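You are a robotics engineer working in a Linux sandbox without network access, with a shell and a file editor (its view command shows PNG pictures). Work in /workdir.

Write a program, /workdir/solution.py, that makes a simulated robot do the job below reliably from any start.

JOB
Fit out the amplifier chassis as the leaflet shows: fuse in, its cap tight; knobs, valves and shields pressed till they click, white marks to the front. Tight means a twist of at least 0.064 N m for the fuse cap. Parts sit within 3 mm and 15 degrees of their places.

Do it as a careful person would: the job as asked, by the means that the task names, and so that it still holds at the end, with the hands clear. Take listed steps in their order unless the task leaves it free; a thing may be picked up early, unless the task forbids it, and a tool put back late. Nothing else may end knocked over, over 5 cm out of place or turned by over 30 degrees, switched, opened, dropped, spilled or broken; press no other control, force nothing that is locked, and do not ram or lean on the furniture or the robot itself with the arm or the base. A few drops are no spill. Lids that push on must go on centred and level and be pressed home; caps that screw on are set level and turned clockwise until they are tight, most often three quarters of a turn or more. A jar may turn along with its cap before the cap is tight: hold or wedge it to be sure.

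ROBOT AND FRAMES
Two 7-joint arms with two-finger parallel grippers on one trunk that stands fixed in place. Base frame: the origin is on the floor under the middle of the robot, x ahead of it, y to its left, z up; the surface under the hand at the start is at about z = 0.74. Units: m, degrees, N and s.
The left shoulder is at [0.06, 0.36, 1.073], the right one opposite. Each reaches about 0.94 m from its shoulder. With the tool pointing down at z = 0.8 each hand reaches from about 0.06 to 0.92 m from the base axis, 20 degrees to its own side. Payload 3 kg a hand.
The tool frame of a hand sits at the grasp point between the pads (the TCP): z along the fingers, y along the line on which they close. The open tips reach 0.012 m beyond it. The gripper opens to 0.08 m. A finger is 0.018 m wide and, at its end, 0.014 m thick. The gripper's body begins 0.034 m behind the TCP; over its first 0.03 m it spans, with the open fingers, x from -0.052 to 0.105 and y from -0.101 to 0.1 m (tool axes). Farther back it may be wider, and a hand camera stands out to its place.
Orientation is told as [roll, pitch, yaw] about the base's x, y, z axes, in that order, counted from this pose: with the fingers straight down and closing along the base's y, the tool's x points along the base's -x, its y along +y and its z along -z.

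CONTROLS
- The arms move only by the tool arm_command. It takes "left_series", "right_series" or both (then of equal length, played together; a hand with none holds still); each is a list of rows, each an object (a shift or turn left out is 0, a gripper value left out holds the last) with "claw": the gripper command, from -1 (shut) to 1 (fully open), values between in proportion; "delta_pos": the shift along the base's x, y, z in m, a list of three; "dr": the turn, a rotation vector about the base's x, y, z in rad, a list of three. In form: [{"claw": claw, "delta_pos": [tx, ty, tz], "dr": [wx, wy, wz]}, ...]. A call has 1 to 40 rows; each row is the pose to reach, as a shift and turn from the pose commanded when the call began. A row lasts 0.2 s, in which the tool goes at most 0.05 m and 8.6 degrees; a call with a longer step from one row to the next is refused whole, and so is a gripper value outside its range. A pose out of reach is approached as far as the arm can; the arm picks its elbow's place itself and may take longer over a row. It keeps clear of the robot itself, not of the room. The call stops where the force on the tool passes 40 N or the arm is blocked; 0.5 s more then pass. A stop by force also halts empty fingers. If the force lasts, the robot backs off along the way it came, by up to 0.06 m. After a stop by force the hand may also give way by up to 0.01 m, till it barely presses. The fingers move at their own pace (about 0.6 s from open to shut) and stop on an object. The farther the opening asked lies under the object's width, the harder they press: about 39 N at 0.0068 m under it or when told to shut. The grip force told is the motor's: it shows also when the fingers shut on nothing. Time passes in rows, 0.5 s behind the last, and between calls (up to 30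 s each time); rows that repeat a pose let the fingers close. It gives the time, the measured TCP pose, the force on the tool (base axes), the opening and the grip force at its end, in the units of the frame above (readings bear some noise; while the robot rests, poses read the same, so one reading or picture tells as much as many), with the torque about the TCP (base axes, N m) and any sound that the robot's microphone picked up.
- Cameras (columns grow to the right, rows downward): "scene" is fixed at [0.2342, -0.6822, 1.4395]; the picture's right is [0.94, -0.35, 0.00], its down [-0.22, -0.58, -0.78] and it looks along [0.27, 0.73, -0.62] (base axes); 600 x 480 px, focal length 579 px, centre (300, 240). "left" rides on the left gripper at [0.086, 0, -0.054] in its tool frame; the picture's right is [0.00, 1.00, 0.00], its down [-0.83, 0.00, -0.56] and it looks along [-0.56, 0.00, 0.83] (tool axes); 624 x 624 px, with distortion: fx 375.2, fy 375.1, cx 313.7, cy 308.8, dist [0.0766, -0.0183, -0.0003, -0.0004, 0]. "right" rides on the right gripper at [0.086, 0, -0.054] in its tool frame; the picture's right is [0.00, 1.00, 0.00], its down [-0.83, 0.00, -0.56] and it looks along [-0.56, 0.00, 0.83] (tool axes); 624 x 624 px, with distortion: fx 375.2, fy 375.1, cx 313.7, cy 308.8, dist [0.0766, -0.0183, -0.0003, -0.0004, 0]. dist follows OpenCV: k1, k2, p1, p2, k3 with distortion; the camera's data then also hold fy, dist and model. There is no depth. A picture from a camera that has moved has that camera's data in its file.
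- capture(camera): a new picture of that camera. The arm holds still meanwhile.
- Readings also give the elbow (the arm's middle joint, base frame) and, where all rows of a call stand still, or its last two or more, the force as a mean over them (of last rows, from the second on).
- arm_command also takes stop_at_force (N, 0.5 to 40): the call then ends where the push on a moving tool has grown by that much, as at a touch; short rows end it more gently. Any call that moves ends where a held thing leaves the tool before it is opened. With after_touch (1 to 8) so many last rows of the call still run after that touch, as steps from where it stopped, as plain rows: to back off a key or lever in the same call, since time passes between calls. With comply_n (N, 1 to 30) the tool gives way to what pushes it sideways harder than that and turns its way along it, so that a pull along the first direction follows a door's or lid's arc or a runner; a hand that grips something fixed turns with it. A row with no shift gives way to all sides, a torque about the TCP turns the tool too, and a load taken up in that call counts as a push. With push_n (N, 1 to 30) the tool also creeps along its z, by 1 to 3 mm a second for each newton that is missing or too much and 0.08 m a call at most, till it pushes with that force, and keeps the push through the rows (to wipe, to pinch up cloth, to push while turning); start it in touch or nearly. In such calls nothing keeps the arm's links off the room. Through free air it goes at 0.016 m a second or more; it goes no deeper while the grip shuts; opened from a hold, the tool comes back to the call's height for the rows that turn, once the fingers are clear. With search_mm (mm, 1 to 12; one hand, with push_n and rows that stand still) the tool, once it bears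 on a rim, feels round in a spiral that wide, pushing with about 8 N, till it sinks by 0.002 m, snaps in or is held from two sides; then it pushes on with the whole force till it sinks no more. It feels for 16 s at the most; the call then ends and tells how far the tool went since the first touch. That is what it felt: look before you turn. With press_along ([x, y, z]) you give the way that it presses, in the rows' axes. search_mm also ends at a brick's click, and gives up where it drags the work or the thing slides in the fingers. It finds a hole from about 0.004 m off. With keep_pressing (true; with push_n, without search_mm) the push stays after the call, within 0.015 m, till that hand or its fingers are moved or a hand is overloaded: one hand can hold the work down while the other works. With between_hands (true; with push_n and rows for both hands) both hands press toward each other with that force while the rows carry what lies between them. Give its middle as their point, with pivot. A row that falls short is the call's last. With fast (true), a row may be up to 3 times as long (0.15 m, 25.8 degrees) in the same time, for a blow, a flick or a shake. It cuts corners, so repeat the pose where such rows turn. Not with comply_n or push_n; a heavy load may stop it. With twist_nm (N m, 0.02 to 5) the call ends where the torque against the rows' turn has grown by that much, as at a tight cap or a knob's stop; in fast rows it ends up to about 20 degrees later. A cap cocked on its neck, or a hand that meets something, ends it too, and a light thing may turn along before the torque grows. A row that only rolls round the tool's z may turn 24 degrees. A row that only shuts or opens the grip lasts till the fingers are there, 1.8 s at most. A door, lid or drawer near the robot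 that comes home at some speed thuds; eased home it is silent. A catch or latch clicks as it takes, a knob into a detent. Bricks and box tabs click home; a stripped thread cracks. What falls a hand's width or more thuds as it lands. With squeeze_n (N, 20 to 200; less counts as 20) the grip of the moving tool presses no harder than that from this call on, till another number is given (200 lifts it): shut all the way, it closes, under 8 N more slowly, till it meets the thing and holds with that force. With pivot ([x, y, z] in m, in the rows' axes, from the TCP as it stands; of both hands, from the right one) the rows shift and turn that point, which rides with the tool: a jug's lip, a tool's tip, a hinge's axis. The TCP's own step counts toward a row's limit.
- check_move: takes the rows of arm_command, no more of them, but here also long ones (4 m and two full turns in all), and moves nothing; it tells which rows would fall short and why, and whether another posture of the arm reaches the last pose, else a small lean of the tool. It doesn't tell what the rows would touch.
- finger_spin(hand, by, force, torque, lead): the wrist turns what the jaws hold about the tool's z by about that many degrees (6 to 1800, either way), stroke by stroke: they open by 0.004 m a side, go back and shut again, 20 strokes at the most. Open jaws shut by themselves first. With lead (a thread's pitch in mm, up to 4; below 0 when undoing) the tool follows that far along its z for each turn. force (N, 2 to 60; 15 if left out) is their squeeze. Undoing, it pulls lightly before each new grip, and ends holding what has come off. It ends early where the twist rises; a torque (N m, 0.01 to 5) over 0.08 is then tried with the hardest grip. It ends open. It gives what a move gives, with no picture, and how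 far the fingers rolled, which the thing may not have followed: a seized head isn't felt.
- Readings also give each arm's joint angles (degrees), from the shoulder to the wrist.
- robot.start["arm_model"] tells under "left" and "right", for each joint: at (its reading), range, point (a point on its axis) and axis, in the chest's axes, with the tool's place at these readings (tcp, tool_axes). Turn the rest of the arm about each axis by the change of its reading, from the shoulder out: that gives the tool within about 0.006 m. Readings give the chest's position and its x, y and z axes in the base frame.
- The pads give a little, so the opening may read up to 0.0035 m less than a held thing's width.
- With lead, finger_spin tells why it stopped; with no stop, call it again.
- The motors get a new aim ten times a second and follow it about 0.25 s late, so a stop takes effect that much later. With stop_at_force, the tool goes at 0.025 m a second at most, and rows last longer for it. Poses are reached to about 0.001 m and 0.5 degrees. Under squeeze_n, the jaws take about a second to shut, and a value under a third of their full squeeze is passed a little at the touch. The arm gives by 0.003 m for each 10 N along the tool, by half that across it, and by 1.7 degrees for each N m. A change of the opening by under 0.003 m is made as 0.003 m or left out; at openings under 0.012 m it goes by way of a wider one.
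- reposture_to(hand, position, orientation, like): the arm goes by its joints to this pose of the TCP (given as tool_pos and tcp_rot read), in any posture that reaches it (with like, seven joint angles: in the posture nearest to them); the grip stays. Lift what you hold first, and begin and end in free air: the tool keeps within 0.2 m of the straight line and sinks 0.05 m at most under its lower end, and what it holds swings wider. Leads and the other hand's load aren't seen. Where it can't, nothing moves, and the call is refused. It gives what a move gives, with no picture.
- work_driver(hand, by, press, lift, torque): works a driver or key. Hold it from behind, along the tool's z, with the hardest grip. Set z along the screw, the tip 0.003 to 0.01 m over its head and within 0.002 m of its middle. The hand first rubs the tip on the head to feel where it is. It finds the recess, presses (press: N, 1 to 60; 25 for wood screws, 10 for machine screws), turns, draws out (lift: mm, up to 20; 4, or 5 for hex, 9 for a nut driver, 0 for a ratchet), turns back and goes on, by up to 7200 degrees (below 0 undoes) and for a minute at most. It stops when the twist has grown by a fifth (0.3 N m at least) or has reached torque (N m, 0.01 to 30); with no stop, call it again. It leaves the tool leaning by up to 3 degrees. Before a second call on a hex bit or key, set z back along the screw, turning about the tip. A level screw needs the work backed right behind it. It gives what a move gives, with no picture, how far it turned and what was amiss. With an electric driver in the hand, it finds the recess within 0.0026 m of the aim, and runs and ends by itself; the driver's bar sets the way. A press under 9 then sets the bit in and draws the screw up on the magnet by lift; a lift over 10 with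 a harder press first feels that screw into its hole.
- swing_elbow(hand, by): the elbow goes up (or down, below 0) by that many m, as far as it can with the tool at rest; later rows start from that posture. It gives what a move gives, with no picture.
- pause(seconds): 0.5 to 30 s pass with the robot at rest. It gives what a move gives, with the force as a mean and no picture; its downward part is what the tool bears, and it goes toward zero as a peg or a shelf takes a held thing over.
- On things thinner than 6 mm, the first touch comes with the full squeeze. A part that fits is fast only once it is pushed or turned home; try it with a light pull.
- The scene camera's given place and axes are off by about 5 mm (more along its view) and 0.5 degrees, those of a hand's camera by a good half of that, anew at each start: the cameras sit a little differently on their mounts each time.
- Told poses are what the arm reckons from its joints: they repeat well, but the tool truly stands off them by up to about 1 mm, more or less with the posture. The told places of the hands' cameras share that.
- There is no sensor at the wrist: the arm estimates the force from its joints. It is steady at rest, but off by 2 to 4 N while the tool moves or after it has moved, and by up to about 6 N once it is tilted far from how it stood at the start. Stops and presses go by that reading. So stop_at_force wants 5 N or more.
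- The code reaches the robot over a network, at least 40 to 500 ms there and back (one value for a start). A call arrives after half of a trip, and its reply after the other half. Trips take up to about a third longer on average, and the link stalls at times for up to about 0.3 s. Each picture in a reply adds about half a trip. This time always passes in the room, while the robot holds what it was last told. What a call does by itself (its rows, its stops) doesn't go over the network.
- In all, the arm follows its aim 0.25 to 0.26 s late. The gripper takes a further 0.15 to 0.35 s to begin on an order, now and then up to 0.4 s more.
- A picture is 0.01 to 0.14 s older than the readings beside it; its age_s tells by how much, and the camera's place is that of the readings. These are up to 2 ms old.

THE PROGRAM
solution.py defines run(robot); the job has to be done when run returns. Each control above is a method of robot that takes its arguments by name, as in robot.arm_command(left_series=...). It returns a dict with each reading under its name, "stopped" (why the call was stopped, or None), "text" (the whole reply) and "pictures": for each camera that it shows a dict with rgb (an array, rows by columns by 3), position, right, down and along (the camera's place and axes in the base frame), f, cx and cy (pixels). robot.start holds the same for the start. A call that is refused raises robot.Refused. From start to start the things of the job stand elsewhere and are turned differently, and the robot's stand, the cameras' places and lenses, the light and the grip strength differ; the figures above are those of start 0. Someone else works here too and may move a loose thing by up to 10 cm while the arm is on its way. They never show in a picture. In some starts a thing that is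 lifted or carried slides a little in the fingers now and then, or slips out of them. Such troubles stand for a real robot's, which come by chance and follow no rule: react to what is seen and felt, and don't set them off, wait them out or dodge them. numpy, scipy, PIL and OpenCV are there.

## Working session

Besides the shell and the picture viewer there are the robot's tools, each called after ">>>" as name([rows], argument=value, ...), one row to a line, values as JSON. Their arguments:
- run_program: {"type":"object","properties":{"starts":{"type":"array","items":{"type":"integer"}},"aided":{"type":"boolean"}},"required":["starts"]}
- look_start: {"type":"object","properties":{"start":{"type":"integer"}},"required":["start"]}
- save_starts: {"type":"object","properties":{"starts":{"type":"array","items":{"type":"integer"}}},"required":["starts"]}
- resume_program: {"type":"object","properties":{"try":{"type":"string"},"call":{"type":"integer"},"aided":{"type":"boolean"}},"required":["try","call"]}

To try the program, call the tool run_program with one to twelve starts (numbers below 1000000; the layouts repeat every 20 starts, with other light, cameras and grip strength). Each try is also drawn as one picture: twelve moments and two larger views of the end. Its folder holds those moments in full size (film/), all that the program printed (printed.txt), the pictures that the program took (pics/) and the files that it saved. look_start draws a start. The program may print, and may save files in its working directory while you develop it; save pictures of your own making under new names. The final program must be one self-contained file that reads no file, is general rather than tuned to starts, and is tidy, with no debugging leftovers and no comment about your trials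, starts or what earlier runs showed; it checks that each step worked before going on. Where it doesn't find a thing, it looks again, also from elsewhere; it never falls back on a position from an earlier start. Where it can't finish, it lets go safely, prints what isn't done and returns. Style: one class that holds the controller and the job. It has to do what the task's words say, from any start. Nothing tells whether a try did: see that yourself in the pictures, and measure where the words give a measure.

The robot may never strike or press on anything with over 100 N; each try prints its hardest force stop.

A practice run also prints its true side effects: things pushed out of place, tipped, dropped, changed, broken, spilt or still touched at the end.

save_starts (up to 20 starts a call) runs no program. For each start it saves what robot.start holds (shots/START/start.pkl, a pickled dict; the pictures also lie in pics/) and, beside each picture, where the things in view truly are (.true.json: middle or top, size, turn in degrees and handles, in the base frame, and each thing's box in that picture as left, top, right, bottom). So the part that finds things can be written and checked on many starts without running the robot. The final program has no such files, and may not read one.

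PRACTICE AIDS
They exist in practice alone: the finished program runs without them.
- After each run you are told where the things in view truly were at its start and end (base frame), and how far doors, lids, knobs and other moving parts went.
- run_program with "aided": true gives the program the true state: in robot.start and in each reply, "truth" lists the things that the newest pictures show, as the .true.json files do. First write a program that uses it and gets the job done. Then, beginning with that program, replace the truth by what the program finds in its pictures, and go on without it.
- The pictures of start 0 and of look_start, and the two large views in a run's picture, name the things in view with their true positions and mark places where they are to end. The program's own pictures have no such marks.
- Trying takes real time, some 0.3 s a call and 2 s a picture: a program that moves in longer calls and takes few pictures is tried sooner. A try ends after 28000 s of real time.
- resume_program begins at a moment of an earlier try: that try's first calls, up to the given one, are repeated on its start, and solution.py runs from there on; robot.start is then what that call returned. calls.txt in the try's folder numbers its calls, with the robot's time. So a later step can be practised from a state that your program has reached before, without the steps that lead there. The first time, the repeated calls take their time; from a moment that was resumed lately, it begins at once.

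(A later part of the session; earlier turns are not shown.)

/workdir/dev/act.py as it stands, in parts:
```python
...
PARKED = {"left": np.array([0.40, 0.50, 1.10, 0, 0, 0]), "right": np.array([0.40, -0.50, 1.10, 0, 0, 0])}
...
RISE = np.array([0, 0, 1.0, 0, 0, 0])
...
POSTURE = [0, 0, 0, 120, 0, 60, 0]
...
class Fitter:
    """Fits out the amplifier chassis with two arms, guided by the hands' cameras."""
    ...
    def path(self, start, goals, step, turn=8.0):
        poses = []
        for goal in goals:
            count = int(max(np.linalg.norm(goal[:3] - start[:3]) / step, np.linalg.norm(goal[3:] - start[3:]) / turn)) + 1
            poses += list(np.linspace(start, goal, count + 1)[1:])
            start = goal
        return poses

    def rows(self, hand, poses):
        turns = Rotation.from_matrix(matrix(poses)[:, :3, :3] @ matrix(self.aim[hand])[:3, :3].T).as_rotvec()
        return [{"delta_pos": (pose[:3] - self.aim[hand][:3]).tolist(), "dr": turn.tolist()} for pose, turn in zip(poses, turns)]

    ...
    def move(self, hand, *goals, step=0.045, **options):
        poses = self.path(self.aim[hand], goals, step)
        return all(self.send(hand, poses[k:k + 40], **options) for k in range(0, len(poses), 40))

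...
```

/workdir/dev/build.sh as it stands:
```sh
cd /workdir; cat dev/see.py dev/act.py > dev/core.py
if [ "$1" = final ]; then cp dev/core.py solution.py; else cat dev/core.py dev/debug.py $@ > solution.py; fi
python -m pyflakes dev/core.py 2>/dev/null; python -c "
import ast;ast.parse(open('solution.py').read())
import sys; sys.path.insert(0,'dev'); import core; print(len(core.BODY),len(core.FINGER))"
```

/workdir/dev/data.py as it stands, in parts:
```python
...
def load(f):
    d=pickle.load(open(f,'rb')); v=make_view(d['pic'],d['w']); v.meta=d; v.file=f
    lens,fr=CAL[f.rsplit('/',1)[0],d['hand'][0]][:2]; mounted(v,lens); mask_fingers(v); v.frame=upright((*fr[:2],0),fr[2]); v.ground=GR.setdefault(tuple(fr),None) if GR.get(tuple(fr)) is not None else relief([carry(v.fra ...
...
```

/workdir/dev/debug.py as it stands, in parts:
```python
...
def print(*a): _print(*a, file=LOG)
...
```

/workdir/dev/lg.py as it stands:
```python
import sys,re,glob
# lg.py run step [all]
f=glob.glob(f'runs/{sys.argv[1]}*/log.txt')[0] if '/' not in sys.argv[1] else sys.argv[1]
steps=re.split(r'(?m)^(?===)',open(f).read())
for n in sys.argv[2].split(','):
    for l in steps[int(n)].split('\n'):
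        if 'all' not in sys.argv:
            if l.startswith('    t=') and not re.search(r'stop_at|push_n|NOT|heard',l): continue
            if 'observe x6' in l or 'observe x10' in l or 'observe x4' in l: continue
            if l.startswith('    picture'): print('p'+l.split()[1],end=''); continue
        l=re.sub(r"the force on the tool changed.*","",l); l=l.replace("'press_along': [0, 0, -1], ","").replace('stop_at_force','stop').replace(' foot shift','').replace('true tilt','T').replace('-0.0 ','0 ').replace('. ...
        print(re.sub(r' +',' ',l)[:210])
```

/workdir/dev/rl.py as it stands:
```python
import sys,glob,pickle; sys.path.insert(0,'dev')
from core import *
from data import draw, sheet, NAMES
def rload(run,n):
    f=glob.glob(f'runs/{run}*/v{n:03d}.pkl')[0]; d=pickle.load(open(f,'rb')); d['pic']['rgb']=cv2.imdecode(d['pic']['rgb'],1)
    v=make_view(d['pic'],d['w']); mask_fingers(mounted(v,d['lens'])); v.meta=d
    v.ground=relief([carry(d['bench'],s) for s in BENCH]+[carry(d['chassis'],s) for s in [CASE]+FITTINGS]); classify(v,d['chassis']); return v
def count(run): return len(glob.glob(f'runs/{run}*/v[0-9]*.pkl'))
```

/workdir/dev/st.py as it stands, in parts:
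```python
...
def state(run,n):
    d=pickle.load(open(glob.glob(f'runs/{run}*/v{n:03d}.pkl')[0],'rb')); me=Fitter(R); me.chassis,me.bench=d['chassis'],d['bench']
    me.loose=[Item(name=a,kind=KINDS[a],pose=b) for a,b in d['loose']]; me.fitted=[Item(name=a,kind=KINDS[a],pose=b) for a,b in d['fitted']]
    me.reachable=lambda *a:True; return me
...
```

```bash
cd /workdir; python dev/lg.py 040_start276 12 | head -90
```

```text
== shield (-0.006, 0.11)
 unreachable left [354.7 258.6 767.4 | 0 -35 -47.8] [327.4 105.7 803 | 0 54.6 -60.0]
 unreachable left [354.7 258.6 767.4 | 0 -35 -47.8] [328.6 112.6 803 | 0 54.6 40.0]
 unreachable left [354.7 258.6 767.4 | 0 -35 -47.8] [325.9 105.2 803 | 0 54.6 -80.0]
 unreachable left [354.7 258.6 767.4 | 0 -35 -47.8] [327.4 113.7 803 | 0 54.6 60.0]
 unreachable left [354.7 258.6 767.4 | 0 -35 -47.8] [328.3 -84.3 803 | 0 54.6 -120.0]
 unreachable left [354.7 258.6 767.4 | 0 -35 -47.8] [328.1 -24.3 803 | 0 54.6 -120.0]
 unreachable left [354.7 258.6 767.4 | 0 -35 -47.8] [328.4 -144.3 803 | 0 54.6 -120.0]
 unreachable left [354.7 258.6 767.4 | 0 -35 -47.8] [323 35.7 803 | 0 54.6 -120.0]
 unreachable left [354.7 258.6 767.4 | 0 -35 -47.8] [322.9 105.7 803 | 0 54.6 -120.0]
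 unreachable left [354.7 258.6 767.4 | 0 -35 -47.8] [327.1 -83.2 803 | 0 54.6 -140.0]
 unreachable left [354.7 258.6 767.4 | 0 -35 -47.8] [326.9 -23.2 803 | 0 54.6 -140.0]
 unreachable left [354.7 258.6 767.4 | 0 -35 -47.8] [327.2 -143.2 803 | 0 54.6 -140.0]
 unreachable left [354.7 258.6 767.4 | 0 -35 -47.8] [321.8 36.8 803 | 0 54.6 -140.0]
 unreachable left [354.7 258.6 767.4 | 0 -35 -47.8] [321.6 106.8 803 | 0 54.6 -140.0]
 unreachable left [354.7 258.6 767.4 | 0 -35 -47.8] [325.9 114.2 803 | 0 54.6 80.0]
 unreachable left [354.7 258.6 767.4 | 0 -35 -47.8] [326.3 -81.9 803 | 0 54.6 -160.0]
 unreachable left [354.7 258.6 767.4 | 0 -35 -47.8] [326.1 -21.9 803 | 0 54.6 -160.0]
 unreachable left [354.7 258.6 767.4 | 0 -35 -47.8] [326.4 -141.9 803 | 0 54.6 -160.0]
 unreachable left [354.7 258.6 767.4 | 0 -35 -47.8] [321 38.1 803 | 0 54.6 -160.0]
 unreachable left [354.7 258.6 767.4 | 0 -35 -47.8] [370.9 73.2 803 | 0 54.6 -160.0]
 unreachable left [354.7 258.6 767.4 | 0 -35 -47.8] [321.7 -261.9 803 | 0 54.6 -160.0]
 unreachable left [354.7 258.6 767.4 | 0 -35 -47.8] [320.8 108.1 803 | 0 54.6 -160.0]
 unreachable left [354.7 258.6 767.4 | 0 -35 -47.8] [326 -80.3 803 | 0 54.6 -180.0]
 unreachable left [354.7 258.6 767.4 | 0 -35 -47.8] [325.9 -20.3 803 | 0 54.6 -180.0]
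 unreachable left [354.7 258.6 767.4 | 0 -35 -47.8] [326.1 -140.3 803 | 0 54.6 -180.0]
 unreachable left [354.7 258.6 767.4 | 0 -35 -47.8] [380.9 -50.2 803 | 0 54.6 -180.0]
 unreachable left [354.7 258.6 767.4 | 0 -35 -47.8] [381.2 -165.2 803 | 0 54.6 -180.0]
 unreachable left [354.7 258.6 767.4 | 0 -35 -47.8] [375.8 14.8 803 | 0 54.6 -180.0]
 unreachable left [354.7 258.6 767.4 | 0 -35 -47.8] [320.7 39.7 803 | 0 54.6 -180.0]
 unreachable left [354.7 258.6 767.4 | 0 -35 -47.8] [326.3 -200.3 803 | 0 54.6 -180.0]
 unreachable left [354.7 258.6 767.4 | 0 -35 -47.8] [370.6 74.8 803 | 0 54.6 -180.0]
 unreachable left [354.7 258.6 767.4 | 0 -35 -47.8] [321.4 -260.3 803 | 0 54.6 -180.0]
 unreachable left [354.7 258.6 767.4 | 0 -35 -47.8] [320.6 109.7 803 | 0 54.6 -180.0]
 unreachable left [354.7 258.6 767.4 | 0 -35 -47.8] [329.9 -144.8 803 | 0 54.6 -100.0]
 unreachable left [354.7 258.6 767.4 | 0 -35 -47.8] [326.3 -78.7 803 | 0 54.6 -200.0]
 unreachable left [354.7 258.6 767.4 | 0 -35 -47.8] [326.1 -18.7 803 | 0 54.6 -200.0]
 unreachable left [354.7 258.6 767.4 | 0 -35 -47.8] [326.4 -138.7 803 | 0 54.6 -200.0]
 unreachable left [354.7 258.6 767.4 | 0 -35 -47.8] [321 41.3 803 | 0 54.6 -200.0]
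 unreachable left [354.7 258.6 767.4 | 0 -35 -47.8] [326.5 -198.7 803 | 0 54.6 -200.0]
 unreachable left [354.7 258.6 767.4 | 0 -35 -47.8] [370.9 76.4 803 | 0 54.6 -200.0]
 plan 282.1s shield rel [-118.9 319.9 762.6] tilt 89.6 mark 132 | err [-0.6 2.2 -1.4] T 90 mark -48 None
p94p95p96p97p98p99 stock 4s: 4 loose
 unwound True left [-128.4, 68.0, 126.1, 142.1, -48.6, 92.5, 21.8] [-22.7, -33.5, 0.2, 146.6, 0.2, 67.0, -22.4] [400.1 500.2 1100 | -0.1 0.1 0.2]
 plan 5.5s shield rel [-119.2 319.4 762.3] tilt 89.5 mark -48 | err [-0.8 1.7 -1.7] T 90 mark -48 None
p100p101p102p103p104p105 stock 5s: 4 loose
 plan 0.0s shield rel [-119. 320. 762.5] tilt 89.9 mark -48 | err [-0.6 2.3 -1.5] T 90 mark -48 None
p106p107p108p109p110p111 stock 5s: 3 loose
p112p113p114p115p116p117p118p119 observe x8 q 0.97 power valve rel [ 16. -228.5 800. ] tilt 0 mark -160 | err [ 0.5 0.9 -0. ] T 0 mark -160
 observe x8 q 0.81 power valve rel [ -54.3 -228.6 800. ] tilt 0 mark 178 | err [ 0.2 0.7 -0. ] T 0 mark -180
 observe x8 q 0.74 rectifier rel [-123.6 -228.5 792. ] tilt 0 mark 147 | err [ 0.9 0.8 -0. ] T 0 mark 145
 stock 3s: 3 loose
```

```bash
cd /workdir; python dev/lg.py 040_start276 11 all | cut -c1-220 | head -70; ls runs/040_start276 | head -20; grep -c . runs/040_start276/calls.txt; grep -n check_move runs/040_start276/calls.txt | tail -90 | head -12 | cut -c1-250
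```

```text
== shield (-0.006, 0.055)
 plan 5.7s shield rel [ -9.6 299.9 779.5] tilt 0 mark 1 | err [108.4 -17.5 15.5] T 90 mark -48 left cost 1.3 standing final True [479.4 221.5 803 | 0 0 30.0] -> [482.9 -23.4 856 | 0 0 30.0]
 t=652 l n8 [479.4 221.5 903 | 0 0 30.0] err [-1.2 1.1 -0.4 | 0.3 0.2 0.1] F [-0.4, -1.4, 1.3] Tz -0.01 w 0.0425 0.0426 
 picture 80 offset [-0.44 0.75 -0.85]
 observe x1 q 0.76 shield rel [ -9.6 299.3 779.5] tilt 0 mark 1 | err [-0.6 0.9 0.5] T 0 mark -180
 t=655.6 l n7 [479.4 220.9 838 | 0 0 30.0] err [-0.6 0.9 -1.4 | 0.3 0.2 0.0] F [0.1, -0.5, 1.8] Tz 0.09 w 0.0425 {'stop': 10} 
 picture 81 offset [-0.79 0.84 -0.56]
 observe x1 q 0.73 shield rel [ -9.9 299.4 779.5] tilt 0 mark 1 | err [-0.9 1. 0.5] T 0 mark -180
 observe x2 q 0.75 shield rel [ -9.8 299.4 779.5] tilt 0 mark 1 | err [-0.8 1. 0.5] T 0 mark -180
 t=658.4 l n5 [480 220.1 803.6 | 0 0 30.0] err [-0.3 0.9 -1.1 | 0.3 0.2 -0.1] F [0.0, -0.3, 1.1] Tz 0.07 w 0.0425 {'stop': 10} 
 t=660.1 l n1 [480 220.1 803.6 | 0 0 30.0] err [-0.3 1.1 -1.1 | 0.4 0.2 0.0] F [0.0, -0.2, 1.0] Tz 0.07 w 0.0286 0 
 picture 82 offset [-0.71 1.19 -0.55]
 took lens -0.02 lean 0.2 shield rel [ -9.8 301.1 779.5] tilt 0.5 mark 1 | err [ 0.2 1.7 -0.5] T 1 mark -180
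 t=663.2 l n1 [479.8 139 923.7 | 0.5 0.1 29.9] err [0.5 0.1 -0.4 | -0.1 0.1 0.0] F [0.0, -1.2, 0.7] Tz 0.11 w 0 0 
 DROP [ -7.94 257.98 871.52]
 entered False foot 869.8
 t=664.6 l n1 [479.8 139 923.7 | 0.5 0.1 29.9] err [0.5 0.1 -0.4 | -0.1 0.1 0.0] F [-0.1, -1.3, 0.7] Tz 0.11 w 0.0371 0.0366 
 t=665.6 l n2 [480.3 139.1 963.3 | 0.4 0.2 29.9] err [-0.1 0.3 -0.1 | 0 0 0.0] F [-0.7, -2.8, 0.9] Tz -0.01 w 0.0371 
 t=667.2 l n5 [459.2 -23.4 923.5 | 0 0 -0.0] err [0.9 0.4 -0.2 | -0.3 0.2 0.0] F [-0.1, -1.5, 1.4] Tz 0.04 w 0.0799 0.08 
 picture 83 offset [-0.53 0.88 -0.71]
 ticks 8 shift [ 0.31 -0.49] yaw -0.01 
 seated False q 0.35 dz 3.6 shield rel [ -6. 55. 836.1] tilt 0 mark 1 | err [-0.8 56.1 4.1] T 0 mark -180
 t=669.7 l n8 [399.1 249.9 975 | 0 15 0.1] err [0.3 0.3 0.3 | -0.4 -0.1 0.2] F [0.1, -1.3, 1.2] Tz 0.01 w 0.0799 0.08 
 picture 84 offset [-0.48 1.23 -0.8 ]
 t=671.5 l n5 [399.4 99.9 975 | 0 15 0.1] err [0.2 0 0.4 | -0.3 0 0.2] F [0.3, -0.8, 1.5] Tz -0.01 w 0.0799 0.08 
 picture 85 offset [-0.42 1.29 -0.83]
 t=673.4 l n5 [399.7 -50.1 975 | 0 15 0.1] err [0.2 0.1 0 | -0.2 0 0.2] F [0.6, -0.3, 0.9] Tz 0.07 w 0.0799 0.08 
 picture 86 offset [-0.52 0.93 -0.53]
 t=677.3 l n15 [400 500 1100 | 0 0 0.0] err [0.3 0.3 0.4 | -0.2 0.1 0.0] F [0.3, -1.4, 1.1] Tz 0.08 w 0.0799 
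 t=678.9 r n5 [400.6 -410.1 975 | 0 15 0.1] err [-0.3 0.4 -0.6 | 0.1 0 0.4] F [-0.4, -0.7, -0.2] Tz 0.1 w 0.0799 0.08 
 picture 87 offset [0.43 0.13 0.22]
 t=680.7 r n5 [400.2 -260.1 975 | 0 15 0.1] err [-0.4 0.6 0.1 | -0.1 -0.1 0.3] F [-2.0, 1.2, -2.5] Tz 0.11 w 0.0799 0.08 
 picture 88 offset [ 0.67 -0.02 -0.05]
 t=682.7 r n5 [399.9 -110.1 975 | 0 15 0.1] err [0.2 0.3 -0.7 | -0.2 0 0.1] F [-1.4, -2.1, -0.3] Tz -0.02 w 0.0799 0.08 
 picture 89 offset [0.35 0.58 0.63]
 observe x6 q 0.95 power valve rel [ 16.7 -228.8 800. ] tilt 0 mark -162 | err [ 0.9 0.3 -0. ] T 0 mark -160
 observe x6 q 0.77 shield rel [-118.8 320.1 762.6] tilt 89.6 mark 132 | err [-0.6 2.2 -1.4] T 90 mark -48
 observe x6 q 0.94 power valve rel [ -53.5 -228.6 800. ] tilt 0 mark 179 | err [ 0.7 0.5 -0. ] T 0 mark -180
 observe x6 q 0.71 rectifier rel [-123.1 -228.3 792. ] tilt 0 mark 148 | err [ 1.1 0.8 -0. ] T 0 mark 145
 observe x6 q 0.70 shield rel [-10.2 302.5 779.5] tilt 0 mark 1 | err [-0.9 1.6 0.5] T 0 mark -180
 stock 5s: 5 loose
 t=694.7 r n12 [400 -500 1100 | 0 0 0.0] err [-0.6 -0.2 -0.7 | 0.1 0.2 0.1] F [0.5, -0.8, 1.0] Tz 0.16 w 0.0799 
 plan 9.8s shield rel [-10.2 302.5 779.5] tilt 0 mark 1 | err [-0.9 1.6 0.5] T 0 mark -180 left cost 1.3 standing final True [479.1 223.6 803 | 0 0 30.0] -> [483.2 -23.9 856 | 0 0 30.0]
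 t=697.2 l n9 [479.1 223.6 903 | 0 0 30.0] err [0.8 0.5 0.1 | -0.2 -0.1 0.3] F [0.5, -1.4, 1.1] Tz 0.07 w 0.0428 0.0426 
 picture 90 offset [-0.43 0.82 -0.41]
 observe x1 q 0.74 shield rel [-10. 302.4 779.5] tilt 0 mark 0 | err [-0.7 1.5 0.5] T 0 mark -180
 t=700.7 l n7 [479.3 223.5 838 | 0 0 30.0] err [0.7 0.3 0 | -0.3 -0.1 0.2] F [0.5, -2.1, 0.7] Tz 0.07 w 0.0428 {'stop': 10} 
 picture 91 offset [-0.72 1.15 -0.86]
 observe x1 q 0.71 shield rel [-10.6 302.4 779.5] tilt 0 mark 0 | err [-1.3 1.6 0.5] T 0 mark -180
 observe x2 q 0.72 shield rel [-10.3 302.4 779.5] tilt 0 mark 0 | err [-1.1 1.5 0.5] T 0 mark -180
 t=703.4 l n5 [479.7 222.4 803.9 | 0 0 30.0] err [0.4 0 -0.2 | -0.3 -0.1 0.2] F [0.6, -1.1, 1.8] Tz 0.14 w 0.0428 {'stop': 10} 
 t=704.6 l n1 [479.7 222.4 803.9 | 0 0 30.0] err [0.5 0.2 -0.2 | -0.3 -0.1 0.2] F [0.7, -1.0, 1.5] Tz 0.14 w 0.0286 0 
 picture 92 offset [-0.42 0.98 -0.64]
 took lens 0.01 lean -0.1 shield rel [ -9.6 302.3 779.7] tilt 0.5 mark 0 | err [-0.3 1.4 -0.3] T 0 mark -180
 t=707.6 l n10 [483.8 -24.8 925 | 0 -0.1 30.0] err [0.2 0.3 -0.4 | -0.1 0.2 0.1] F [0.8, -0.9, 1.9] Tz 0.13 w 0.0286 
 picture 93 offset [-0.28 1.39 -0.46]
 track q 1.18 [0.15 0. 0. ] lean -0.1->-0.1 spin 0 shield rel [ -5.9 55.6 900.8] tilt 0.6 mark 0 | err [ 0.3 1.7 -0.2] T 0 mark -180
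 ticks 7 shift [0.21 0.25] yaw 0.01 
 t=715.8 l n36 [484 -24.9 856.3 | 0 -0.1 30.0] err [0.9 0.4 0.1 | -0.1 0.3 0.2] F [-0.5, -1.2, 2.7] Tz 0.16 w 0.0286 {'stop': 6} 
 entered True foot 802.1
 t=717 l n1 [484 -24.9 856.3 | 0 -0.1 30.0] err [0.9 0.4 0.1 | -0.1 0.3 0.2] F [-0.3, -1.1, 1.2] Tz 0.16 w 0.0364 0.0366 
 t=718.2 l n3 [484.9 -24.5 896.4 | -0.1 0.2 30.2] err [0.5 0.4 0.1 | 0 0 -0.1] F [-0.5, -1.6, 1.2] Tz -0.11 w 0.0364 
 t=719.8 l n5 [483.7 -25 894.5 | 0 0 0.0] err [0.8 0.4 -0.5 | -0.2 0.2 -0.1] F [0.2, -0.6, 1.2] Tz 0.06 w 0 0 
 t=720.6 l n1 [483.7 -25 880.5 | 0 0 0.0] err [0.6 -0.1 -0.5 | -0.2 0.3 -0.1] F [-0.2, -1.1, 0.6] Tz 0.14 w 0 
 t=724.6 l n22 [483.7 -25 854.5 | 0 0 0.0] err [0.9 -0.3 19.7 | -0.3 0 -0.1] F [-0.1, -1.6, 2.4] Tz 0.21 w 0 {'stop': 28} ['heard: snap', "stopped in row 17 (left hand): 
 t=725.6 l n2 [484.6 -25.3 894.2 | -0.3 0 -0.1] err [-0.6 0.9 -0.8 | 0 0 0.0] F [0.3, -1.2, 0.0] Tz 0.1 w 0 

calls.txt
film
film.png
log.txt
pics
printed.txt
solution.py
v000.pkl
v001.pkl
v002.pkl
v003.pkl
v004.pkl
v005.pkl
v006.pkl
v007.pkl
v008.pkl
v009.pkl
v010.pkl
v011.pkl
v012.pkl
705
356:356 649.8 s check_move
384:384 694.8 s check_move
401:401 730.4 s check_move
402:402 730.4 s check_move
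403:403 734.9 s check_move
404:404 735.0 s check_move
405:405 738.8 s check_move
406:406 738.9 s check_move
407:407 743.4 s check_move
408:408 743.5 s check_move
409:409 747.9 s check_move
410:410 748.0 s check_move
```

```bash
cd /workdir; cat dev/st.py; sed -n 396,404p runs/040_start276/calls.txt | cut -c1-200; python dev/lg.py 040_start277 11,12 | cut -c1-200 | grep -v "^ t=" | head -150
```

```text
from rl import *
np.set_printoptions(precision=3,suppress=True,linewidth=170)
class R:
    start={h+k:v for h in SHOULDERS for k,v in (("_tool_pos",PARKED[h][:3]),("_tcp_rot",np.zeros(3)),("_joint angles",np.zeros(7)))}
def state(run,n):
    d=pickle.load(open(glob.glob(f'runs/{run}*/v{n:03d}.pkl')[0],'rb')); me=Fitter(R); me.chassis,me.bench=d['chassis'],d['bench']
    me.loose=[Item(name=a,kind=KINDS[a],pose=b) for a,b in d['loose']]; me.fitted=[Item(name=a,kind=KINDS[a],pose=b) for a,b in d['fitted']]
    me.reachable=lambda *a:True; return me
def rel(me,p): return (np.linalg.inv(me.chassis)@np.r_[middle(p.kind,p.pose),1])[:3]*1000
396 718.2 s arm_command
397 719.8 s arm_command
398 720.6 s arm_command
399 724.6 s arm_command
400 725.6 s arm_command
401 730.4 s check_move
402 730.4 s check_move
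403 734.9 s check_move
404 735.0 s check_move
== shield (-0.006, 0.055)
 plan 3.1s shield rel [ -9.7 300.4 779.5] tilt 0 mark -1 | err [-0.6 0.4 0.5] T 0 mark -180 left cost 1.3 standing final True [629.4 370.4 803 | 0 0 30.0] -> [633.3 125.1 856 | 0 0 30.0]
p61 observe x1 q 0.65 shield rel [ -9.8 300.1 779.5] tilt 0 mark -1 | err [-0.7 0.2 0.5] T 0 mark -180
p62 observe x1 q 0.58 shield rel [ -9.5 300.3 779.5] tilt 0 mark -1 | err [-0.4 0.4 0.5] T 0 mark -180
 observe x2 q 0.61 shield rel [ -9.7 300.2 779.5] tilt 0 mark -2 | err [-0.6 0.3 0.5] T 0 mark -180
p63 took lens -0.01 lean 0.2 shield rel [ -9.2 301.6 779.4] tilt 0.4 mark -1 | err [-0.1 0.7 -0.6] T 1 mark -180
 DROP [ -6.42 177.61 871.52]
 entered False foot 869.9
p64 ticks 9 shift [-0.04 -0.08] yaw 0.06 
 seated False q 0.37 dz 4.3 shield rel [ -6. 55. 836.8] tilt 0 mark -2 | err [-0.8 55. 4.8] T 0 mark -180
p65p66p67p68p69p70 stock 3s: 5 loose
 plan 3.5s shield rel [-15.2 172.2 779.5] tilt 0 mark 1 | err [ -3. -10.8 -3.5] T 23 mark -178 left cost 5 standing final True [624 247.2 803 | 0 -5 -90.0] -> [633.2 130 856 | 0 -5 -90.0]
p71 observe x1 q 0.60 shield rel [-15.1 173.8 779.5] tilt 0 mark 2 | err [-2.9 -9.2 -3.5] T 23 mark -178
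p72 observe x1 q 0.37 shield rel [-14.2 174.8 779.5] tilt 0 mark 1 | err [-2.1 -8.2 -3.5] T 23 mark -178
 observe x2 q 0.47 shield rel [-14.9 173.8 779.5] tilt 0 mark 1 | err [-2.8 -9.2 -3.5] T 23 mark -178
p73 took lens -0.00 lean -4.9 shield rel [-16. 172.9 779.8] tilt 0.5 mark 1 | err [ 0.2 -10.1 -3.2] T 21 mark -177
p74 track q -0.00 [-0.21 0. -1.98] lean -4.9->-4.9 spin 0 shield rel [ -6.9 55.1 902.4] tilt 0.5 mark 1 | err [-0.6 -9.9 -1.6] T 21 mark -177
 ticks 7 shift [0.05 0.42] yaw 0.03 
 entered False foot 837.0
p75 track q 0.15 [-0.04 -0. 0.71] lean -4.9->-4.9 spin 0 shield rel [ -5.5 54.8 900. ] tilt 0.5 mark 1 | err [ -0.2 -15.8 -5. ] T 40 mark -168
 ticks 6 shift [ 0.33 -0.53] yaw 0.07 
 entered False foot 846.6
p76 track q 0.31 [-0.37 0. -3.18] lean -4.9->-4.9 spin 0 shield rel [ -5.5 54.8 904.6] tilt 0.4 mark 1 | err [ 0.1 -19.3 -4.4] T 52 mark -158
 ticks 6 shift [-0.16 -0.12] yaw 0.02 
p77 track q 0.31 [-0.71 -0. 0.06] lean -4.9->-4.9 spin 0 shield rel [ -6.3 54.5 901. ] tilt 0.4 mark 0 | err [ -0.8 -19.8 -5. ] T 52 mark -158
 ticks 6 shift [-0.07 0.38] yaw 0.03 
 entered False foot 843.6
p78 track q -0.04 [-0.32 0. 0.02] lean -4.9->-4.9 spin 0 shield rel [-160. 1.6 798.4] tilt 0.6 mark 80 | err [21.4 -3.3 -7.6] T 61 mark -71
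 plan 5.9s shield rel [-159.3 1.4 779.5] tilt 0 mark 81 | err [21.1 4.5 16.5] T 89 mark -9 left cost 1.3 standing final True [480.1 71.5 803 | 0 0 30.0] -> [633.4 125.2 856 | 0 0 30.0]
p79 observe x1 q 0.11 shield rel [-178. -7.1 779.5] tilt 0 mark 78 | err [ 2.4 -4.1 16.5] T 89 mark -9
p80p81p82p83p84p85 stock 5s: 5 loose
 plan 12.3s shield rel [-180.4 -3.4 762.9] tilt 87.1 mark -8 | err [ 0. -0.3 -0.1] T 89 mark -9 left cost 0.9 lying final False [467.2 65.6 763.8 | 0 0 -7.6] -> [481.7 338.7 764.3 | 0 2.9 80.0]
p86 observe x1 q 0.67 shield rel [-180.2 -3.5 762.4] tilt 86.4 mark -7 | err [ 0.2 -0.4 -0.6] T 89 mark -9
p87 observe x1 q 0.68 shield rel [-180.4 -3.2 762.7] tilt 87.8 mark -8 | err [ 0.1 -0.1 -0.3] T 89 mark -9
 observe x2 q 0.67 shield rel [-180.6 -3.3 762.8] tilt 88.1 mark -8 | err [-0.1 -0.3 -0.2] T 89 mark -9
p88 took lens 0.00 lean -89 shield rel [-180.7 -3. 763.1] tilt 89.6 mark -7 | err [-0.3 0.1 0.1] T 90 mark -8
p89 track q 0.80 [0.06 0. 0. ] lean -89.0->-89 spin 0 shield rel [-159.2 260.5 783.2] tilt 92.2 mark 80 | err [-0.9 0.6 0.2] T 92 mark 82
 plan 6.3s shield rel [-158.8 260.3 763.8] tilt 92 mark 80 | err [0.5 0.4 0.8] T 90 mark 80 left cost 10.3 standing final False [484.6 353.5 767.4 | 0 35 80.1] -> [475.6 70.5 802.8 | 0 -57 0.0]
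p90 observe x1 q 0.60 shield rel [-162.5 260.3 762.5] tilt 90.4 mark 80 | err [-3.2 0.3 -0.5] T 90 mark 80
p91 observe x1 q 0.52 shield rel [-160.4 260.2 762.6] tilt 90 mark 78 | err [-1.1 0.3 -0.4] T 90 mark 80
 observe x2 q 0.55 shield rel [-160.8 260.1 762.6] tilt 89.9 mark 78 | err [-1.4 0.2 -0.4] T 90 mark 80
p92 took lens 0.02 lean -55.3 shield rel [-161.3 259.7 763.7] tilt 90.7 mark 77 | err [-1. 0.8 0.7] T 90 mark 78
p93 track q 1.23 [ 0.09 -0. -0.14] lean -55.3->-55.3 spin 0 shield rel [-159.9 1.1 798.2] tilt 1.3 mark 0 | err [-1.4 0.2 -0.8] T 2 mark -45
 unwound True left [129.8, 83.4, -63.0, 134.8, 129.0, 12.5, -27.3] [-22.9, -33.6, 0.4, 146.6, 0.3, 66.9, -22.7] [399.8 500.1 1100.7 | -0.1 -0.1 0.0]
 plan 10.9s shield rel [-159.3 0.9 779.5] tilt 0 mark 1 | err [-1.8 1. 0.5] T 0 mark -45 left cost 1.3 standing final True [480.2 71 803 | 0 0 30.0] -> [633.4 125.2 856 | 0 0 30.0]
p94 observe x1 q 0.82 shield rel [-158.8 0.1 779.5] tilt 0 mark 1 | err [-1.3 0.2 0.5] T 0 mark -45
p95 observe x1 q 0.68 shield rel [-158.7 0.1 779.5] tilt 0 mark 0 | err [-1.2 0.1 0.5] T 0 mark -45
 observe x2 q 0.76 shield rel [-158.7 0.1 779.5] tilt 0 mark -0 | err [-1.3 0.2 0.5] T 0 mark -45
p96 took lens -0.01 lean -0.3 shield rel [-159.1 -0.4 780. ] tilt 0.5 mark -0 | err [-1.6 -0.4 0. ] T 0 mark -45
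p97 track q 1.24 [0.01 0. 0. ] lean -0.3->-0.3 spin 0 shield rel [ -6. 55.4 900.5] tilt 0.6 mark -0 | err [-1.5 0.5 0.5] T 0 mark -45
 ticks 7 shift [ 0.13 -0.06] yaw 0.03 
 entered True foot 802.5

== shield (-0.006, 0.11)
 plan 6.5s shield rel [-67.4 329.2 762.6] tilt 88.9 mark 153 | err [-0.9 0.3 -1.4] T 90 mark -28 left cost 8.7 standing final False [551.1 409.9 767.4 | 0 -35 -26.8] -> [478.5 263.3 803.1 | 0 53.9 40.
p98 observe x1 q 0.55 shield rel [-66.3 327.7 762.6] tilt 90.7 mark 152 | err [ 0.1 -1.2 -1.4] T 90 mark -28
p99 observe x1 q 0.34 shield rel [-67.4 328.8 763.4] tilt 89.9 mark 152 | err [-1. -0.1 -0.6] T 90 mark -28
 observe x2 q 0.45 shield rel [-67.1 328.3 763.3] tilt 89.9 mark 152 | err [-0.6 -0.6 -0.7] T 90 mark -28
p100 took lens -0.01 lean 55.4 shield rel [-67.1 328.8 763.4] tilt 90.3 mark 153 | err [-0.7 0.9 0.4] T 90 mark -27
p101 track q -0.12 [0.15 0. 0.21] lean 55.4->55.4 spin 0 shield rel [-165. 191.2 798.5] tilt 1.3 mark -138 | err [10.5 10.2 -1.5] T 26 mark -2
 plan 3.5s shield rel [-162.7 192.2 779.5] tilt 0 mark -138 | err [-36.2 38.2 15.5] T 90 mark -146 left cost 1.3 standing final True [476.8 262.2 803 | 0 0 30.0] -> [633.5 180.1 856 | 0 0 30.0]
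p102 observe x1 q -0.61 shield rel [-155.9 188.4 779.5] tilt 0 mark -137 | err [-29.4 34.5 15.5] T 90 mark -146
p103p104p105p106p107p108 stock 5s: 4 loose
 plan 13.6s shield rel [-127.6 154.5 763. ] tilt 90.1 mark 35 | err [-1.1 0.6 -1. ] T 90 mark -146 left cost 1.5 lying final False [506.1 220.6 769.8 | 0 0 -145.4] -> [487 70.5 769.2 | 0 0.1 0.0]
p109 observe x1 q 0.51 shield rel [-130.4 156.3 762.3] tilt 90.9 mark 36 | err [-3.9 2.3 -1.7] T 90 mark -146
p110 observe x1 q 0.49 shield rel [-130.4 152.3 762.1] tilt 89 mark 35 | err [-3.9 -1.7 -1.9] T 90 mark -146
 observe x2 q 0.45 shield rel [-127.7 154.3 762.7] tilt 89.2 mark -146 | err [-1.2 0.4 -1.3] T 90 mark -146
 unreachable left [492.4 211.1 767.4 | 0 -35 34.5] [478.6 263.4 803.1 | 0 54.2 40.0]
 unreachable left [492.4 211.1 767.4 | 0 -35 34.5] [477.4 264.3 803.1 | 0 54.2 60.0]
 unreachable left [492.4 211.1 767.4 | 0 -35 34.5] [475.9 194.8 803.1 | 0 54.2 80.0]
 unreachable left [492.4 211.1 767.4 | 0 -35 34.5] [476 264.8 803.1 | 0 54.2 80.0]
 unreachable left [492.4 211.1 767.4 | 0 -35 34.5] [581 259.7 803.1 | 0 54.2 80.0]
 plan 40.9s shield rel [-127.7 154.3 762.7] tilt 89.2 mark -146 | err [-1.2 0.4 -1.3] T 90 mark -146 left cost 9 standing final False [492.4 211.1 767.4 | 0 -35 34.5] -> [477.4 256.7 803.1 | 0 54.2 -6
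p111 observe x1 q 0.67 shield rel [-126.5 155.3 762.3] tilt 89 mark 35 | err [ 0.1 1.3 -1.7] T 90 mark -146
p112 observe x1 q 0.75 shield rel [-127.5 154.9 763.2] tilt 90.1 mark 35 | err [-0.9 0.9 -0.8] T 90 mark -146
 observe x2 q 0.67 shield rel [-127.3 154.8 763.1] tilt 90.2 mark 34 | err [-0.8 0.8 -0.9] T 90 mark -146
 unreachable left [506.4 220.8 769.8 | 0 0 -145.6] [487 70.5 769.1 | 0 0.2 0.0]
 unreachable left [506.4 220.8 769.8 | 0 0 -145.6] [506.4 220.8 769.8 | 0 0 -145.6]
 unreachable left [506.4 220.8 769.8 | 0 0 34.4] [483.4 16.6 769.1 | 0 -0.2 -120.0]
 unreachable left [506.4 220.8 769.8 | 0 0 34.4] [506.4 220.8 769.8 | 0 0 34.4]
 unreachable left [493.8 212.2 769.8 | 0 0 -145.6] [502.2 70.5 769.1 | 0 0.2 0.0]
 unreachable left [493.8 212.2 769.8 | 0 0 -145.6] [493.8 212.2 769.8 | 0 0 -145.6]
 plan 44.7s shield rel [-127.3 154.8 763.1] tilt 90.2 mark 34 | err [-0.8 0.8 -0.9] T 90 mark -146 right cost 2 lying final False [493.8 212.2 769.8 | 0 0 34.4] -> [486.3 171.3 769.1 | 0 -0.2 120.0]
p113 observe x1 q 0.56 shield rel [-126.4 154.8 762.3] tilt 89.3 mark 34 | err [ 0.1 0.8 -1.7] T 90 mark -146
p114 observe x1 q 0.60 shield rel [-125.8 154.8 762.5] tilt 89.2 mark 35 | err [ 0.7 0.8 -1.5] T 90 mark -146
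 observe x2 q 0.57 shield rel [-126.3 154.7 762.6] tilt 89.2 mark 34 | err [ 0.2 0.8 -1.4] T 90 mark -146
p115 took lens -0.03 lean -89 shield rel [-124.9 154.6 763.3] tilt 89.1 mark 34 | err [ 1.6 0.7 -1.7] T 91 mark -145
p116 track q 0.76 [-0.21 0. -0.71] lean -89.0->-89 spin 0 shield rel [-164.6 120.8 783.6] tilt 89.1 mark 120 | err [-0. 1.8 -0.4] T 91 mark -59
 unreachable left [463.2 211.6 767.4 | 0 -35 -60.0] [477.1 257.2 803.1 | 0 53.9 -60.0]
 unreachable left [463.2 211.6 767.4 | 0 -35 -60.0] [475.9 256.8 803.1 | 0 53.9 -80.0]
 unreachable left [463.2 211.6 767.4 | 0 -35 -60.0] [479.2 6.7 803.1 | 0 53.9 -100.0]
 unreachable left [463.2 211.6 767.4 | 0 -35 -60.0] [474.5 256.8 803.1 | 0 53.9 -100.0]
 unreachable left [463.2 211.6 767.4 | 0 -35 -60.0] [478.1 67.2 803.1 | 0 53.9 -120.0]
 unreachable left [463.2 211.6 767.4 | 0 -35 -60.0] [478 7.2 803.1 | 0 53.9 -120.0]
 unreachable left [463.2 211.6 767.4 | 0 -35 -60.0] [478.1 127.2 803.1 | 0 53.9 -120.0]
 unreachable left [463.2 211.6 767.4 | 0 -35 -60.0] [473.2 187.2 803.1 | 0 53.9 -120.0]
 unreachable left [463.2 211.6 767.4 | 0 -35 -60.0] [473.3 257.2 803.1 | 0 53.9 -120.0]
 unreachable left [463.2 211.6 767.4 | 0 -35 -60.0] [477 68.1 803.1 | 0 53.9 -140.0]
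 unreachable left [463.2 211.6 767.4 | 0 -35 -60.0] [477 8.1 803.1 | 0 53.9 -140.0]
 unreachable left [463.2 211.6 767.4 | 0 -35 -60.0] [477.1 128.1 803.1 | 0 53.9 -140.0]
 unreachable left [463.2 211.6 767.4 | 0 -35 -60.0] [472.2 188.1 803.1 | 0 53.9 -140.0]
 unreachable left [463.2 211.6 767.4 | 0 -35 -60.0] [472.3 258.1 803.1 | 0 53.9 -140.0]
 unreachable left [463.2 211.6 767.4 | 0 -35 -60.0] [474.5 264.3 803.1 | 0 53.9 100.0]
 unreachable left [463.2 211.6 767.4 | 0 -35 -60.0] [476.4 69.2 803.1 | 0 53.9 -160.0]
 unreachable left [463.2 211.6 767.4 | 0 -35 -60.0] [476.3 9.2 803.1 | 0 53.9 -160.0]
 unreachable left [463.2 211.6 767.4 | 0 -35 -60.0] [476.4 129.2 803.1 | 0 53.9 -160.0]
 unreachable left [463.2 211.6 767.4 | 0 -35 -60.0] [526.5 164.2 803.1 | 0 53.9 -160.0]
 unreachable left [463.2 211.6 767.4 | 0 -35 -60.0] [471.5 189.2 803.1 | 0 53.9 -160.0]
 unreachable left [463.2 211.6 767.4 | 0 -35 -60.0] [521.6 224.2 803.1 | 0 53.9 -160.0]
 unreachable left [463.2 211.6 767.4 | 0 -35 -60.0] [471.6 259.2 803.1 | 0 53.9 -160.0]
 unreachable left [463.2 211.6 767.4 | 0 -35 -60.0] [579.5 259.2 803.1 | 0 53.9 100.0]
 unreachable left [463.2 211.6 767.4 | 0 -35 -60.0] [476.1 70.5 803.1 | 0 53.9 -180.0]
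 unreachable left [463.2 211.6 767.4 | 0 -35 -60.0] [476.1 10.5 803.1 | 0 53.9 -180.0]
 unreachable left [463.2 211.6 767.4 | 0 -35 -60.0] [476.2 130.5 803.1 | 0 53.9 -180.0]
 unreachable left [463.2 211.6 767.4 | 0 -35 -60.0] [531.2 100.5 803.1 | 0 53.9 -180.0]
 unreachable left [463.2 211.6 767.4 | 0 -35 -60.0] [531 -14.5 803.1 | 0 53.9 -180.0]
 unreachable left [463.2 211.6 767.4 | 0 -35 -60.0] [526.2 165.5 803.1 | 0 53.9 -180.0]
 unreachable left [463.2 211.6 767.4 | 0 -35 -60.0] [476 -49.5 803.1 | 0 53.9 -180.0]
 unreachable left [463.2 211.6 767.4 | 0 -35 -60.0] [471.3 190.5 803.1 | 0 53.9 -180.0]
 unreachable left [463.2 211.6 767.4 | 0 -35 -60.0] [521.3 225.5 803.1 | 0 53.9 -180.0]
 plan 172.9s shield rel [-164.6 121.2 763.1] tilt 88.9 mark 120 | err [ 2. 3.3 -0.9] T 90 mark -59 None
p117 t=1034 l n6 [549.4 250.4 975 | 0 15 -0.1] err [-103.6 113.2 2.1 | 0 -32.2 15.8] F [0.5, -0.4, 0.4] Tz -0.02 w 0.0795 0.08 ['left hand out of reach, approached as far as the arm can: row 1 (row 1:
p118 t=1035.1 l n8 [549.3 100.4 975 | 0 15 -0.1] err [-102.2 259.3 0.7 | 0 -32.2 15.8] F [0.3, 0.3, -0.1] Tz -0.03 w 0.0795 0.08 ['left hand out of reach, approached as far as the arm can: row 1 (row 
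p119 t=1036.4 l n7 [400 500 1100 | 0 0 0.0] err [46.2 -138.1 -124.6 | -0.1 -17.1 15.7] F [0.9, -0.6, -0.1] Tz -0.08 w 0.0795 ['left hand out of reach, approached as far as the arm can: row 2 (row 2: j
p120 t=1040 l n7 [400 500 1100 | 0 0 0.0] err [45 -135.6 -123.2 | -0.1 -17.2 15.7] F [1.9, -2.0, -0.1] Tz -0.01 w 0.0795 ['left hand out of reach, approached as far as the arm can: row 2 (row 2: joint
p121 t=1042.9 l n7 [400 500 1100 | 0 0 0.0] err [44.2 -133.3 -121.9 | -0.1 -17.2 15.2] F [1.9, -1.1, -0.8] Tz -0.06 w 0.0795 ['left hand out of reach, approached as far as the arm can: row 2 (row 2: j
p122 stock 3s: 4 loose
 plan 0.0s shield rel [-166.5 117.9 762.9] tilt 90.8 mark 121 | err [ 0. -0.1 -1.1] T 90 mark -59 None
p123 t=1053.4 l n6 [549.4 250.4 975 | 0 15 -0.1] err [-102.6 114.7 0 | 0 -32.2 14.8] F [1.0, -0.3, -0.1] Tz -0.09 w 0.0795 0.08 ['left hand out of reach, approached as far as the arm can: row 1 (row 1
p124 t=1054.9 l n8 [549.3 100.4 975 | 0 15 -0.1] err [-100.6 258.6 -1.4 | 0 -32.2 14.8] F [1.5, -0.5, -0.7] Tz -0.04 w 0.0795 0.08 ['left hand out of reach, approached as far as the arm can: row 1 (ro
p125 t=1056.2 l n7 [400 500 1100 | 0 0 0.0] err [46.8 -136.7 -123.7 | -0.1 -17.2 14.7] F [0.2, -1.3, -0.8] Tz -0.06 w 0.0795 ['left hand out of reach, approached as far as the arm can: row 2 (row 2: j
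p126 t=1060 l n7 [400 500 1100 | 0 0 0.0] err [45.6 -133.9 -122.2 | -0.1 -17.2 14.2] F [1.7, -0.9, -0.4] Tz -0.01 w 0.0795 ['left hand out of reach, approached as far as the arm can: row 2 (row 2: joi
p127 t=1062.9 l n7 [400 500 1100 | 0 0 0.0] err [44.8 -131.4 -121.6 | -0.5 -17.2 13.9] F [1.3, -0.4, -0.6] Tz -0.06 w 0.0795 ['left hand out of reach, approached as far as the arm can: row 2 (row 2: j
p128 stock 2s: 4 loose
 plan 0.0s shield rel [-166.4 118. 762.7] tilt 89.9 mark 121 | err [ 0.1 0.1 -1.3] T 90 mark -59 None
p129 t=1072.6 l n6 [549.4 250.4 975 | 0 15 -0.1] err [-102.4 116.6 0.6 | -0.4 -31.7 13.5] F [0.7, 0.0, 0.1] Tz -0.01 w 0.0795 0.08 ['left hand out of reach, approached as far as the arm can: row 1 (ro
p130 t=1073.7 l n8 [549.3 100.4 975 | 0 15 -0.1] err [-100.8 262.9 -0.4 | -0.4 -31.7 13.5] F [0.8, 0.8, -0.4] Tz -0.13 w 0.0795 0.08 ['left hand out of reach, approached as far as the arm can: row 1 (
p131 t=1075 l n7 [400 500 1100 | 0 0 0.0] err [47.1 -133.6 -124.4 | -0.4 -16.7 13.4] F [1.2, -0.1, -1.3] Tz -0.04 w 0.0795 ['left hand out of reach, approached as far as the arm can: row 2 (row 2: joi
p132 t=1078.7 l n7 [400 500 1100 | 0 0 0.0] err [46 -131 -123.4 | -0.7 -16.7 13.2] F [1.6, -0.6, 0.5] Tz -0.07 w 0.0795 ['left hand out of reach, approached as far as the arm can: row 2 (row 2: joint 
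p133 t=1081.7 l n7 [400 500 1100 | 0 0 0.0] err [44.5 -128.8 -122.2 | -0.7 -16.7 12.6] F [2.2, -0.7, -0.7] Tz -0.07 w 0.0795 ['left hand out of reach, approached as far as the arm can: row 2 (row 2: j
p134 stock 2s: 3 loose
p135 t=1091.4 l n6 [442.6 190.6 969.3 | 0 20 -0.1] err [1.4 177.9 5.3 | -0.7 -36.7 12.2] F [1.4, 0.8, -0.4] Tz -0.06 w 0.0795 0.08 ['left hand out of reach, approached as far as the arm can: row 1 (ro
p136 t=1092.6 l n7 [695.6 430.3 964.1 | 0 25 -0.1] err [-249.1 -61.1 9.2 | -0.7 -41.2 12.3] F [1.3, 0.2, -0.6] Tz -0.04 w 0.0795 0.08 ['left hand out of reach, approached as far as the arm can: row 1 
p137 t=1093.7 l n8 [695.3 190.3 964.1 | 0 25 -0.1] err [-246.7 177.1 7.7 | -0.7 -41.2 12.3] F [0.8, 0.4, -0.8] Tz -0.14 w 0.0795 0.08 ['left hand out of reach, approached as far as the arm can: row 1 
p138 t=1095 l n7 [400 500 1100 | 0 0 0.0] err [47.6 -129.9 -127 | -1 -16.2 11.8] F [1.4, -0.4, -1.0] Tz -0.12 w 0.0795 ['left hand out of reach, approached as far as the arm can: row 2 (row 2: joint 5
p139 t=1098.4 l n7 [400 500 1100 | 0 0 0.0] err [46.4 -126.9 -126.1 | -1.1 -16.2 11.9] F [-0.3, -1.8, -1.0] Tz 0.03 w 0.0795 ['left hand out of reach, approached as far as the arm can: row 2 (row 2: j
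p140 t=1101.9 l n7 [400 500 1100 | 0 0 0.0] err [44.7 -125 -125.1 | -1.1 -16.2 11.4] F [0.8, -1.0, -0.7] Tz -0.03 w 0.0795 ['left hand out of reach, approached as far as the arm can: row 2 (row 2: joi
p141 t=1105.8 l n7 [400 500 1100 | 0 0 0.0] err [44 -123.1 -125 | -1.1 -16.3 11.4] F [0.9, -1.7, -0.1] Tz 0.1 w 0.0795 ['left hand out of reach, approached as far as the arm can: row 2 (row 2: joint 5
p142 observe x8 q 0.83 power valve rel [ 14.9 -228.5 800. ] tilt 0 mark -158 | err [-0.4 -0.4 0. ] T 0 mark -160
 observe x8 q 0.69 power valve rel [ -54.3 -228.4 800. ] tilt 0 mark -176 | err [ 0.4 -0.3 -0. ] T 0 mark -180
```

```bash
cd /workdir; grep -n "out of reach" runs/040_start277/log.txt | head -3 | cut -c1-900; grep -l "out of reach" runs/03*/log.txt; echo; for f in runs/03[0-9]*/log.txt; do n=$(grep -c unreachable $f); u=$(grep -c "unwound" $f); [ $n -gt 0 -o $u -gt 0 ] && echo -n "$(basename $(dirname $f)):$n/$u "; done; echo; python - <<'E'
import pickle,glob
d=pickle.load(open(sorted(glob.glob('shots/*/start.pkl'))[0],'rb'))
for j in d['arm_model']['left']['joints'] if 'joints' in d['arm_model']['left'] else [d['arm_model']['left']]: print(j)
print({k:v for k,v in d['arm_model']['left'].items() if k!='joints'})
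for j in d['arm_model']['right']['joints']: print(j)
print(d.keys())
E
```

```text
677:    t=895.0 l n12 [400.0 500.0 1100.0 | 0.0 0.0 0.0] err [45.2 -140.8 -123.0 | -0.1 -17.6 16.7] F [1.3, -0.7, -0.4] Tz -0.06 w 0.0426   ['left hand out of reach, approached as far as the arm can: row 7 (row 7: joint 5, 6 at its end (1 is at the shoulder); short by 0.018 m and 2.0 degrees)'] NOT
679:    t=896.2 l n7 [400.0 500.0 1100.0 | 0.0 0.0 0.0] err [44.1 -137.9 -121.9 | -0.1 -17.7 16.7] F [1.1, -1.1, -0.3] Tz -0.04 w 0.0426   ['left hand out of reach, approached as far as the arm can: row 2 (row 2: joint 5, 6 at its end (1 is at the shoulder); short by 0.036 m and 5.0 degrees)'] NOT
691:    t=910.4 l n7 [400.0 500.0 1100.0 | 0.0 0.0 0.0] err [43.2 -135.0 -120.9 | -0.1 -17.7 16.2] F [1.8, -0.6, -0.5] Tz -0.13 w 0.0426   ['left hand out of reach, approached as far as the arm can: row 2 (row 2: joint 5, 6 at its end (1 is at the shoulder); short by 0.035 m and 5.0 degrees)'] NOT
runs/031_start222/log.txt
runs/033_start230/log.txt
runs/033_start232/log.txt
runs/036_start257/log.txt
runs/036_start261/log.txt
runs/038_start268/log.txt

030_start206:0/3 030_start208:0/2 030_start210:0/1 030_start214:0/2 031_start222:6/1 031_start223:0/1 031_start227:0/1 032_start225:0/1 032_start230:2/1 032_start232:0/3 032_start235:0/4 032_start238:2/1 033_start230:6/3 033_start232:1/3 033_start233:0/1 033_start238:0/3 033_start244:0/2 034_start245:0/3 034_start246:0/3 034_start247:0/1 034_start248:0/1 034_start251:0/1 035_start250:0/1 035_start254:0/2 035_start256:22/2 036_start254:0/2 036_start257:0/1 036_start260:0/2 036_start261:0/5 036_start262:0/2 036_start263:0/1 038_start264:6/1 038_start266:0/3 038_start267:0/1 038_start268:0/2 038_start269:2/0 039_start267:4/1 039_start270:0/1 039_start271:0/2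 
{'at': [4.95, -16.29, 6.5, 141.17, 2.19, 55.01, 9.9], 'range': [[-164.0, 164.0], [-99.0, 99.0], [-164.0, 164.0], [6.0, 174.0], [-164.0, 164.0], [-33.0, 179.0], [-209.0, 119.0]], 'point': [[0.06, 0.36, 0.0], [0.06, 0.36, 0.0], [-0.0283, 0.3676, 0.3033], [0.0493, 0.3516, 0.3263], [0.4053, 0.2861, 0.1738], [0.4053, 0.2861, 0.1738], [0.492, 0.271, 0.0669]], 'axis': [[0.0, 0.0, -1.0], [0.0862, 0.9963, 0.0], [0.2794, -0.0242, -0.9599], [0.1939, 0.9805, 0.0317], [-0.8073, 0.1411, 0.573], [0.1724, 0.985, 0.0004], [-0.0005, -0.0003, 1.0]], 'slides': [False, False, False, False, False, False, False], 'tcp': [0.4921, 0.271, -0.0331], 'tool_axes': [[-1.0, 0.0006, -0.0005], [0.0006, 1.0, 0.0003], [0.0005, 0.0003, -1.0]]}
{'at': [4.95, -16.29, 6.5, 141.17, 2.19, 55.01, 9.9], 'range': [[-164.0, 164.0], [-99.0, 99.0], [-164.0, 164.0], [6.0, 174.0], [-164.0, 164.0], [-33.0, 179.0], [-209.0, 119.0]], 'point': [[0.06, 0.36, 0.0], [0.06, 0.36, 0.0], [-0.0283, 0.3676, 0.3033], [0.0493, 0.3516, 0.3263], [0.4053, 0.2861, 0.1738], [0.4053, 0.2861, 0.1738], [0.492, 0.271, 0.0669]], 'axis': [[0.0, 0.0, -1.0], [0.0862, 0.9963, 0.0], [0.2794, -0.0242, -0.9599], [0.1939, 0.9805, 0.0317], [-0.8073, 0.1411, 0.573], [0.1724, 0.985, 0.0004], [-0.0005, -0.0003, 1.0]], 'slides': [False, False, False, False, False, False, False], 'tcp': [0.4921, 0.271, -0.0331], 'tool_axes': [[-1.0, 0.0006, -0.0005], [0.0006, 1.0, 0.0003], [0.0005, 0.0003, -1.0]]}Traceback (most recent call last):
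  File "<stdin>", line 5, in <module>
KeyError: 'joints'
```

```bash
cd /workdir; cp dev/see.py dev/see_040.py; cp dev/act.py dev/act_040.py; cat > dev/probe1.py <<'E'


def run(robot):
    me = Fitter(robot); hand = "left"
    print(robot.start["left_joint angles"], me.aim[hand])
    take = np.array([.3547, .2586, .7674, 0, -35, -47.8])
    def test():
        for put in ([.3274, .1057, .803, 0, 54.6, -60], [.3286, .1126, .803, 0, 54.6, 40], [.3283, -.0843, .803, 0, 54.6, -120], [.3809, -.0502, .803, 0, 54.6, -180], [.3286, .1126, .803, 0, 54.6, 0]):
            put = np.array(put)
            way = [take + 0.1 * RISE, take, take + 0.1 * RISE, put + 0.07 * RISE, put]
            poses = me.path(me.aim[hand], way, 0.3, 60)
            r = robot.check_move(**{hand + "_series": me.rows(hand, poses)})
            print(put, len(poses), r["text"][:600])
    test()
    me.move(hand, me.aim[hand] + 0.1 * RISE, PARKED[hand]); print(me.state["left_joint angles"])
    me.state = robot.reposture_to(hand=hand, position=PARKED[hand][:3].tolist(), orientation=[0, 0, 0], like=POSTURE); print(me.state["left_joint angles"])
    test()
    me.move(hand, take + 0.1 * RISE); print(me.state["left_joint angles"])
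E
sh dev/build.sh final >/dev/null; cat dev/probe1.py >> solution.py
```

```text
(no output)
```

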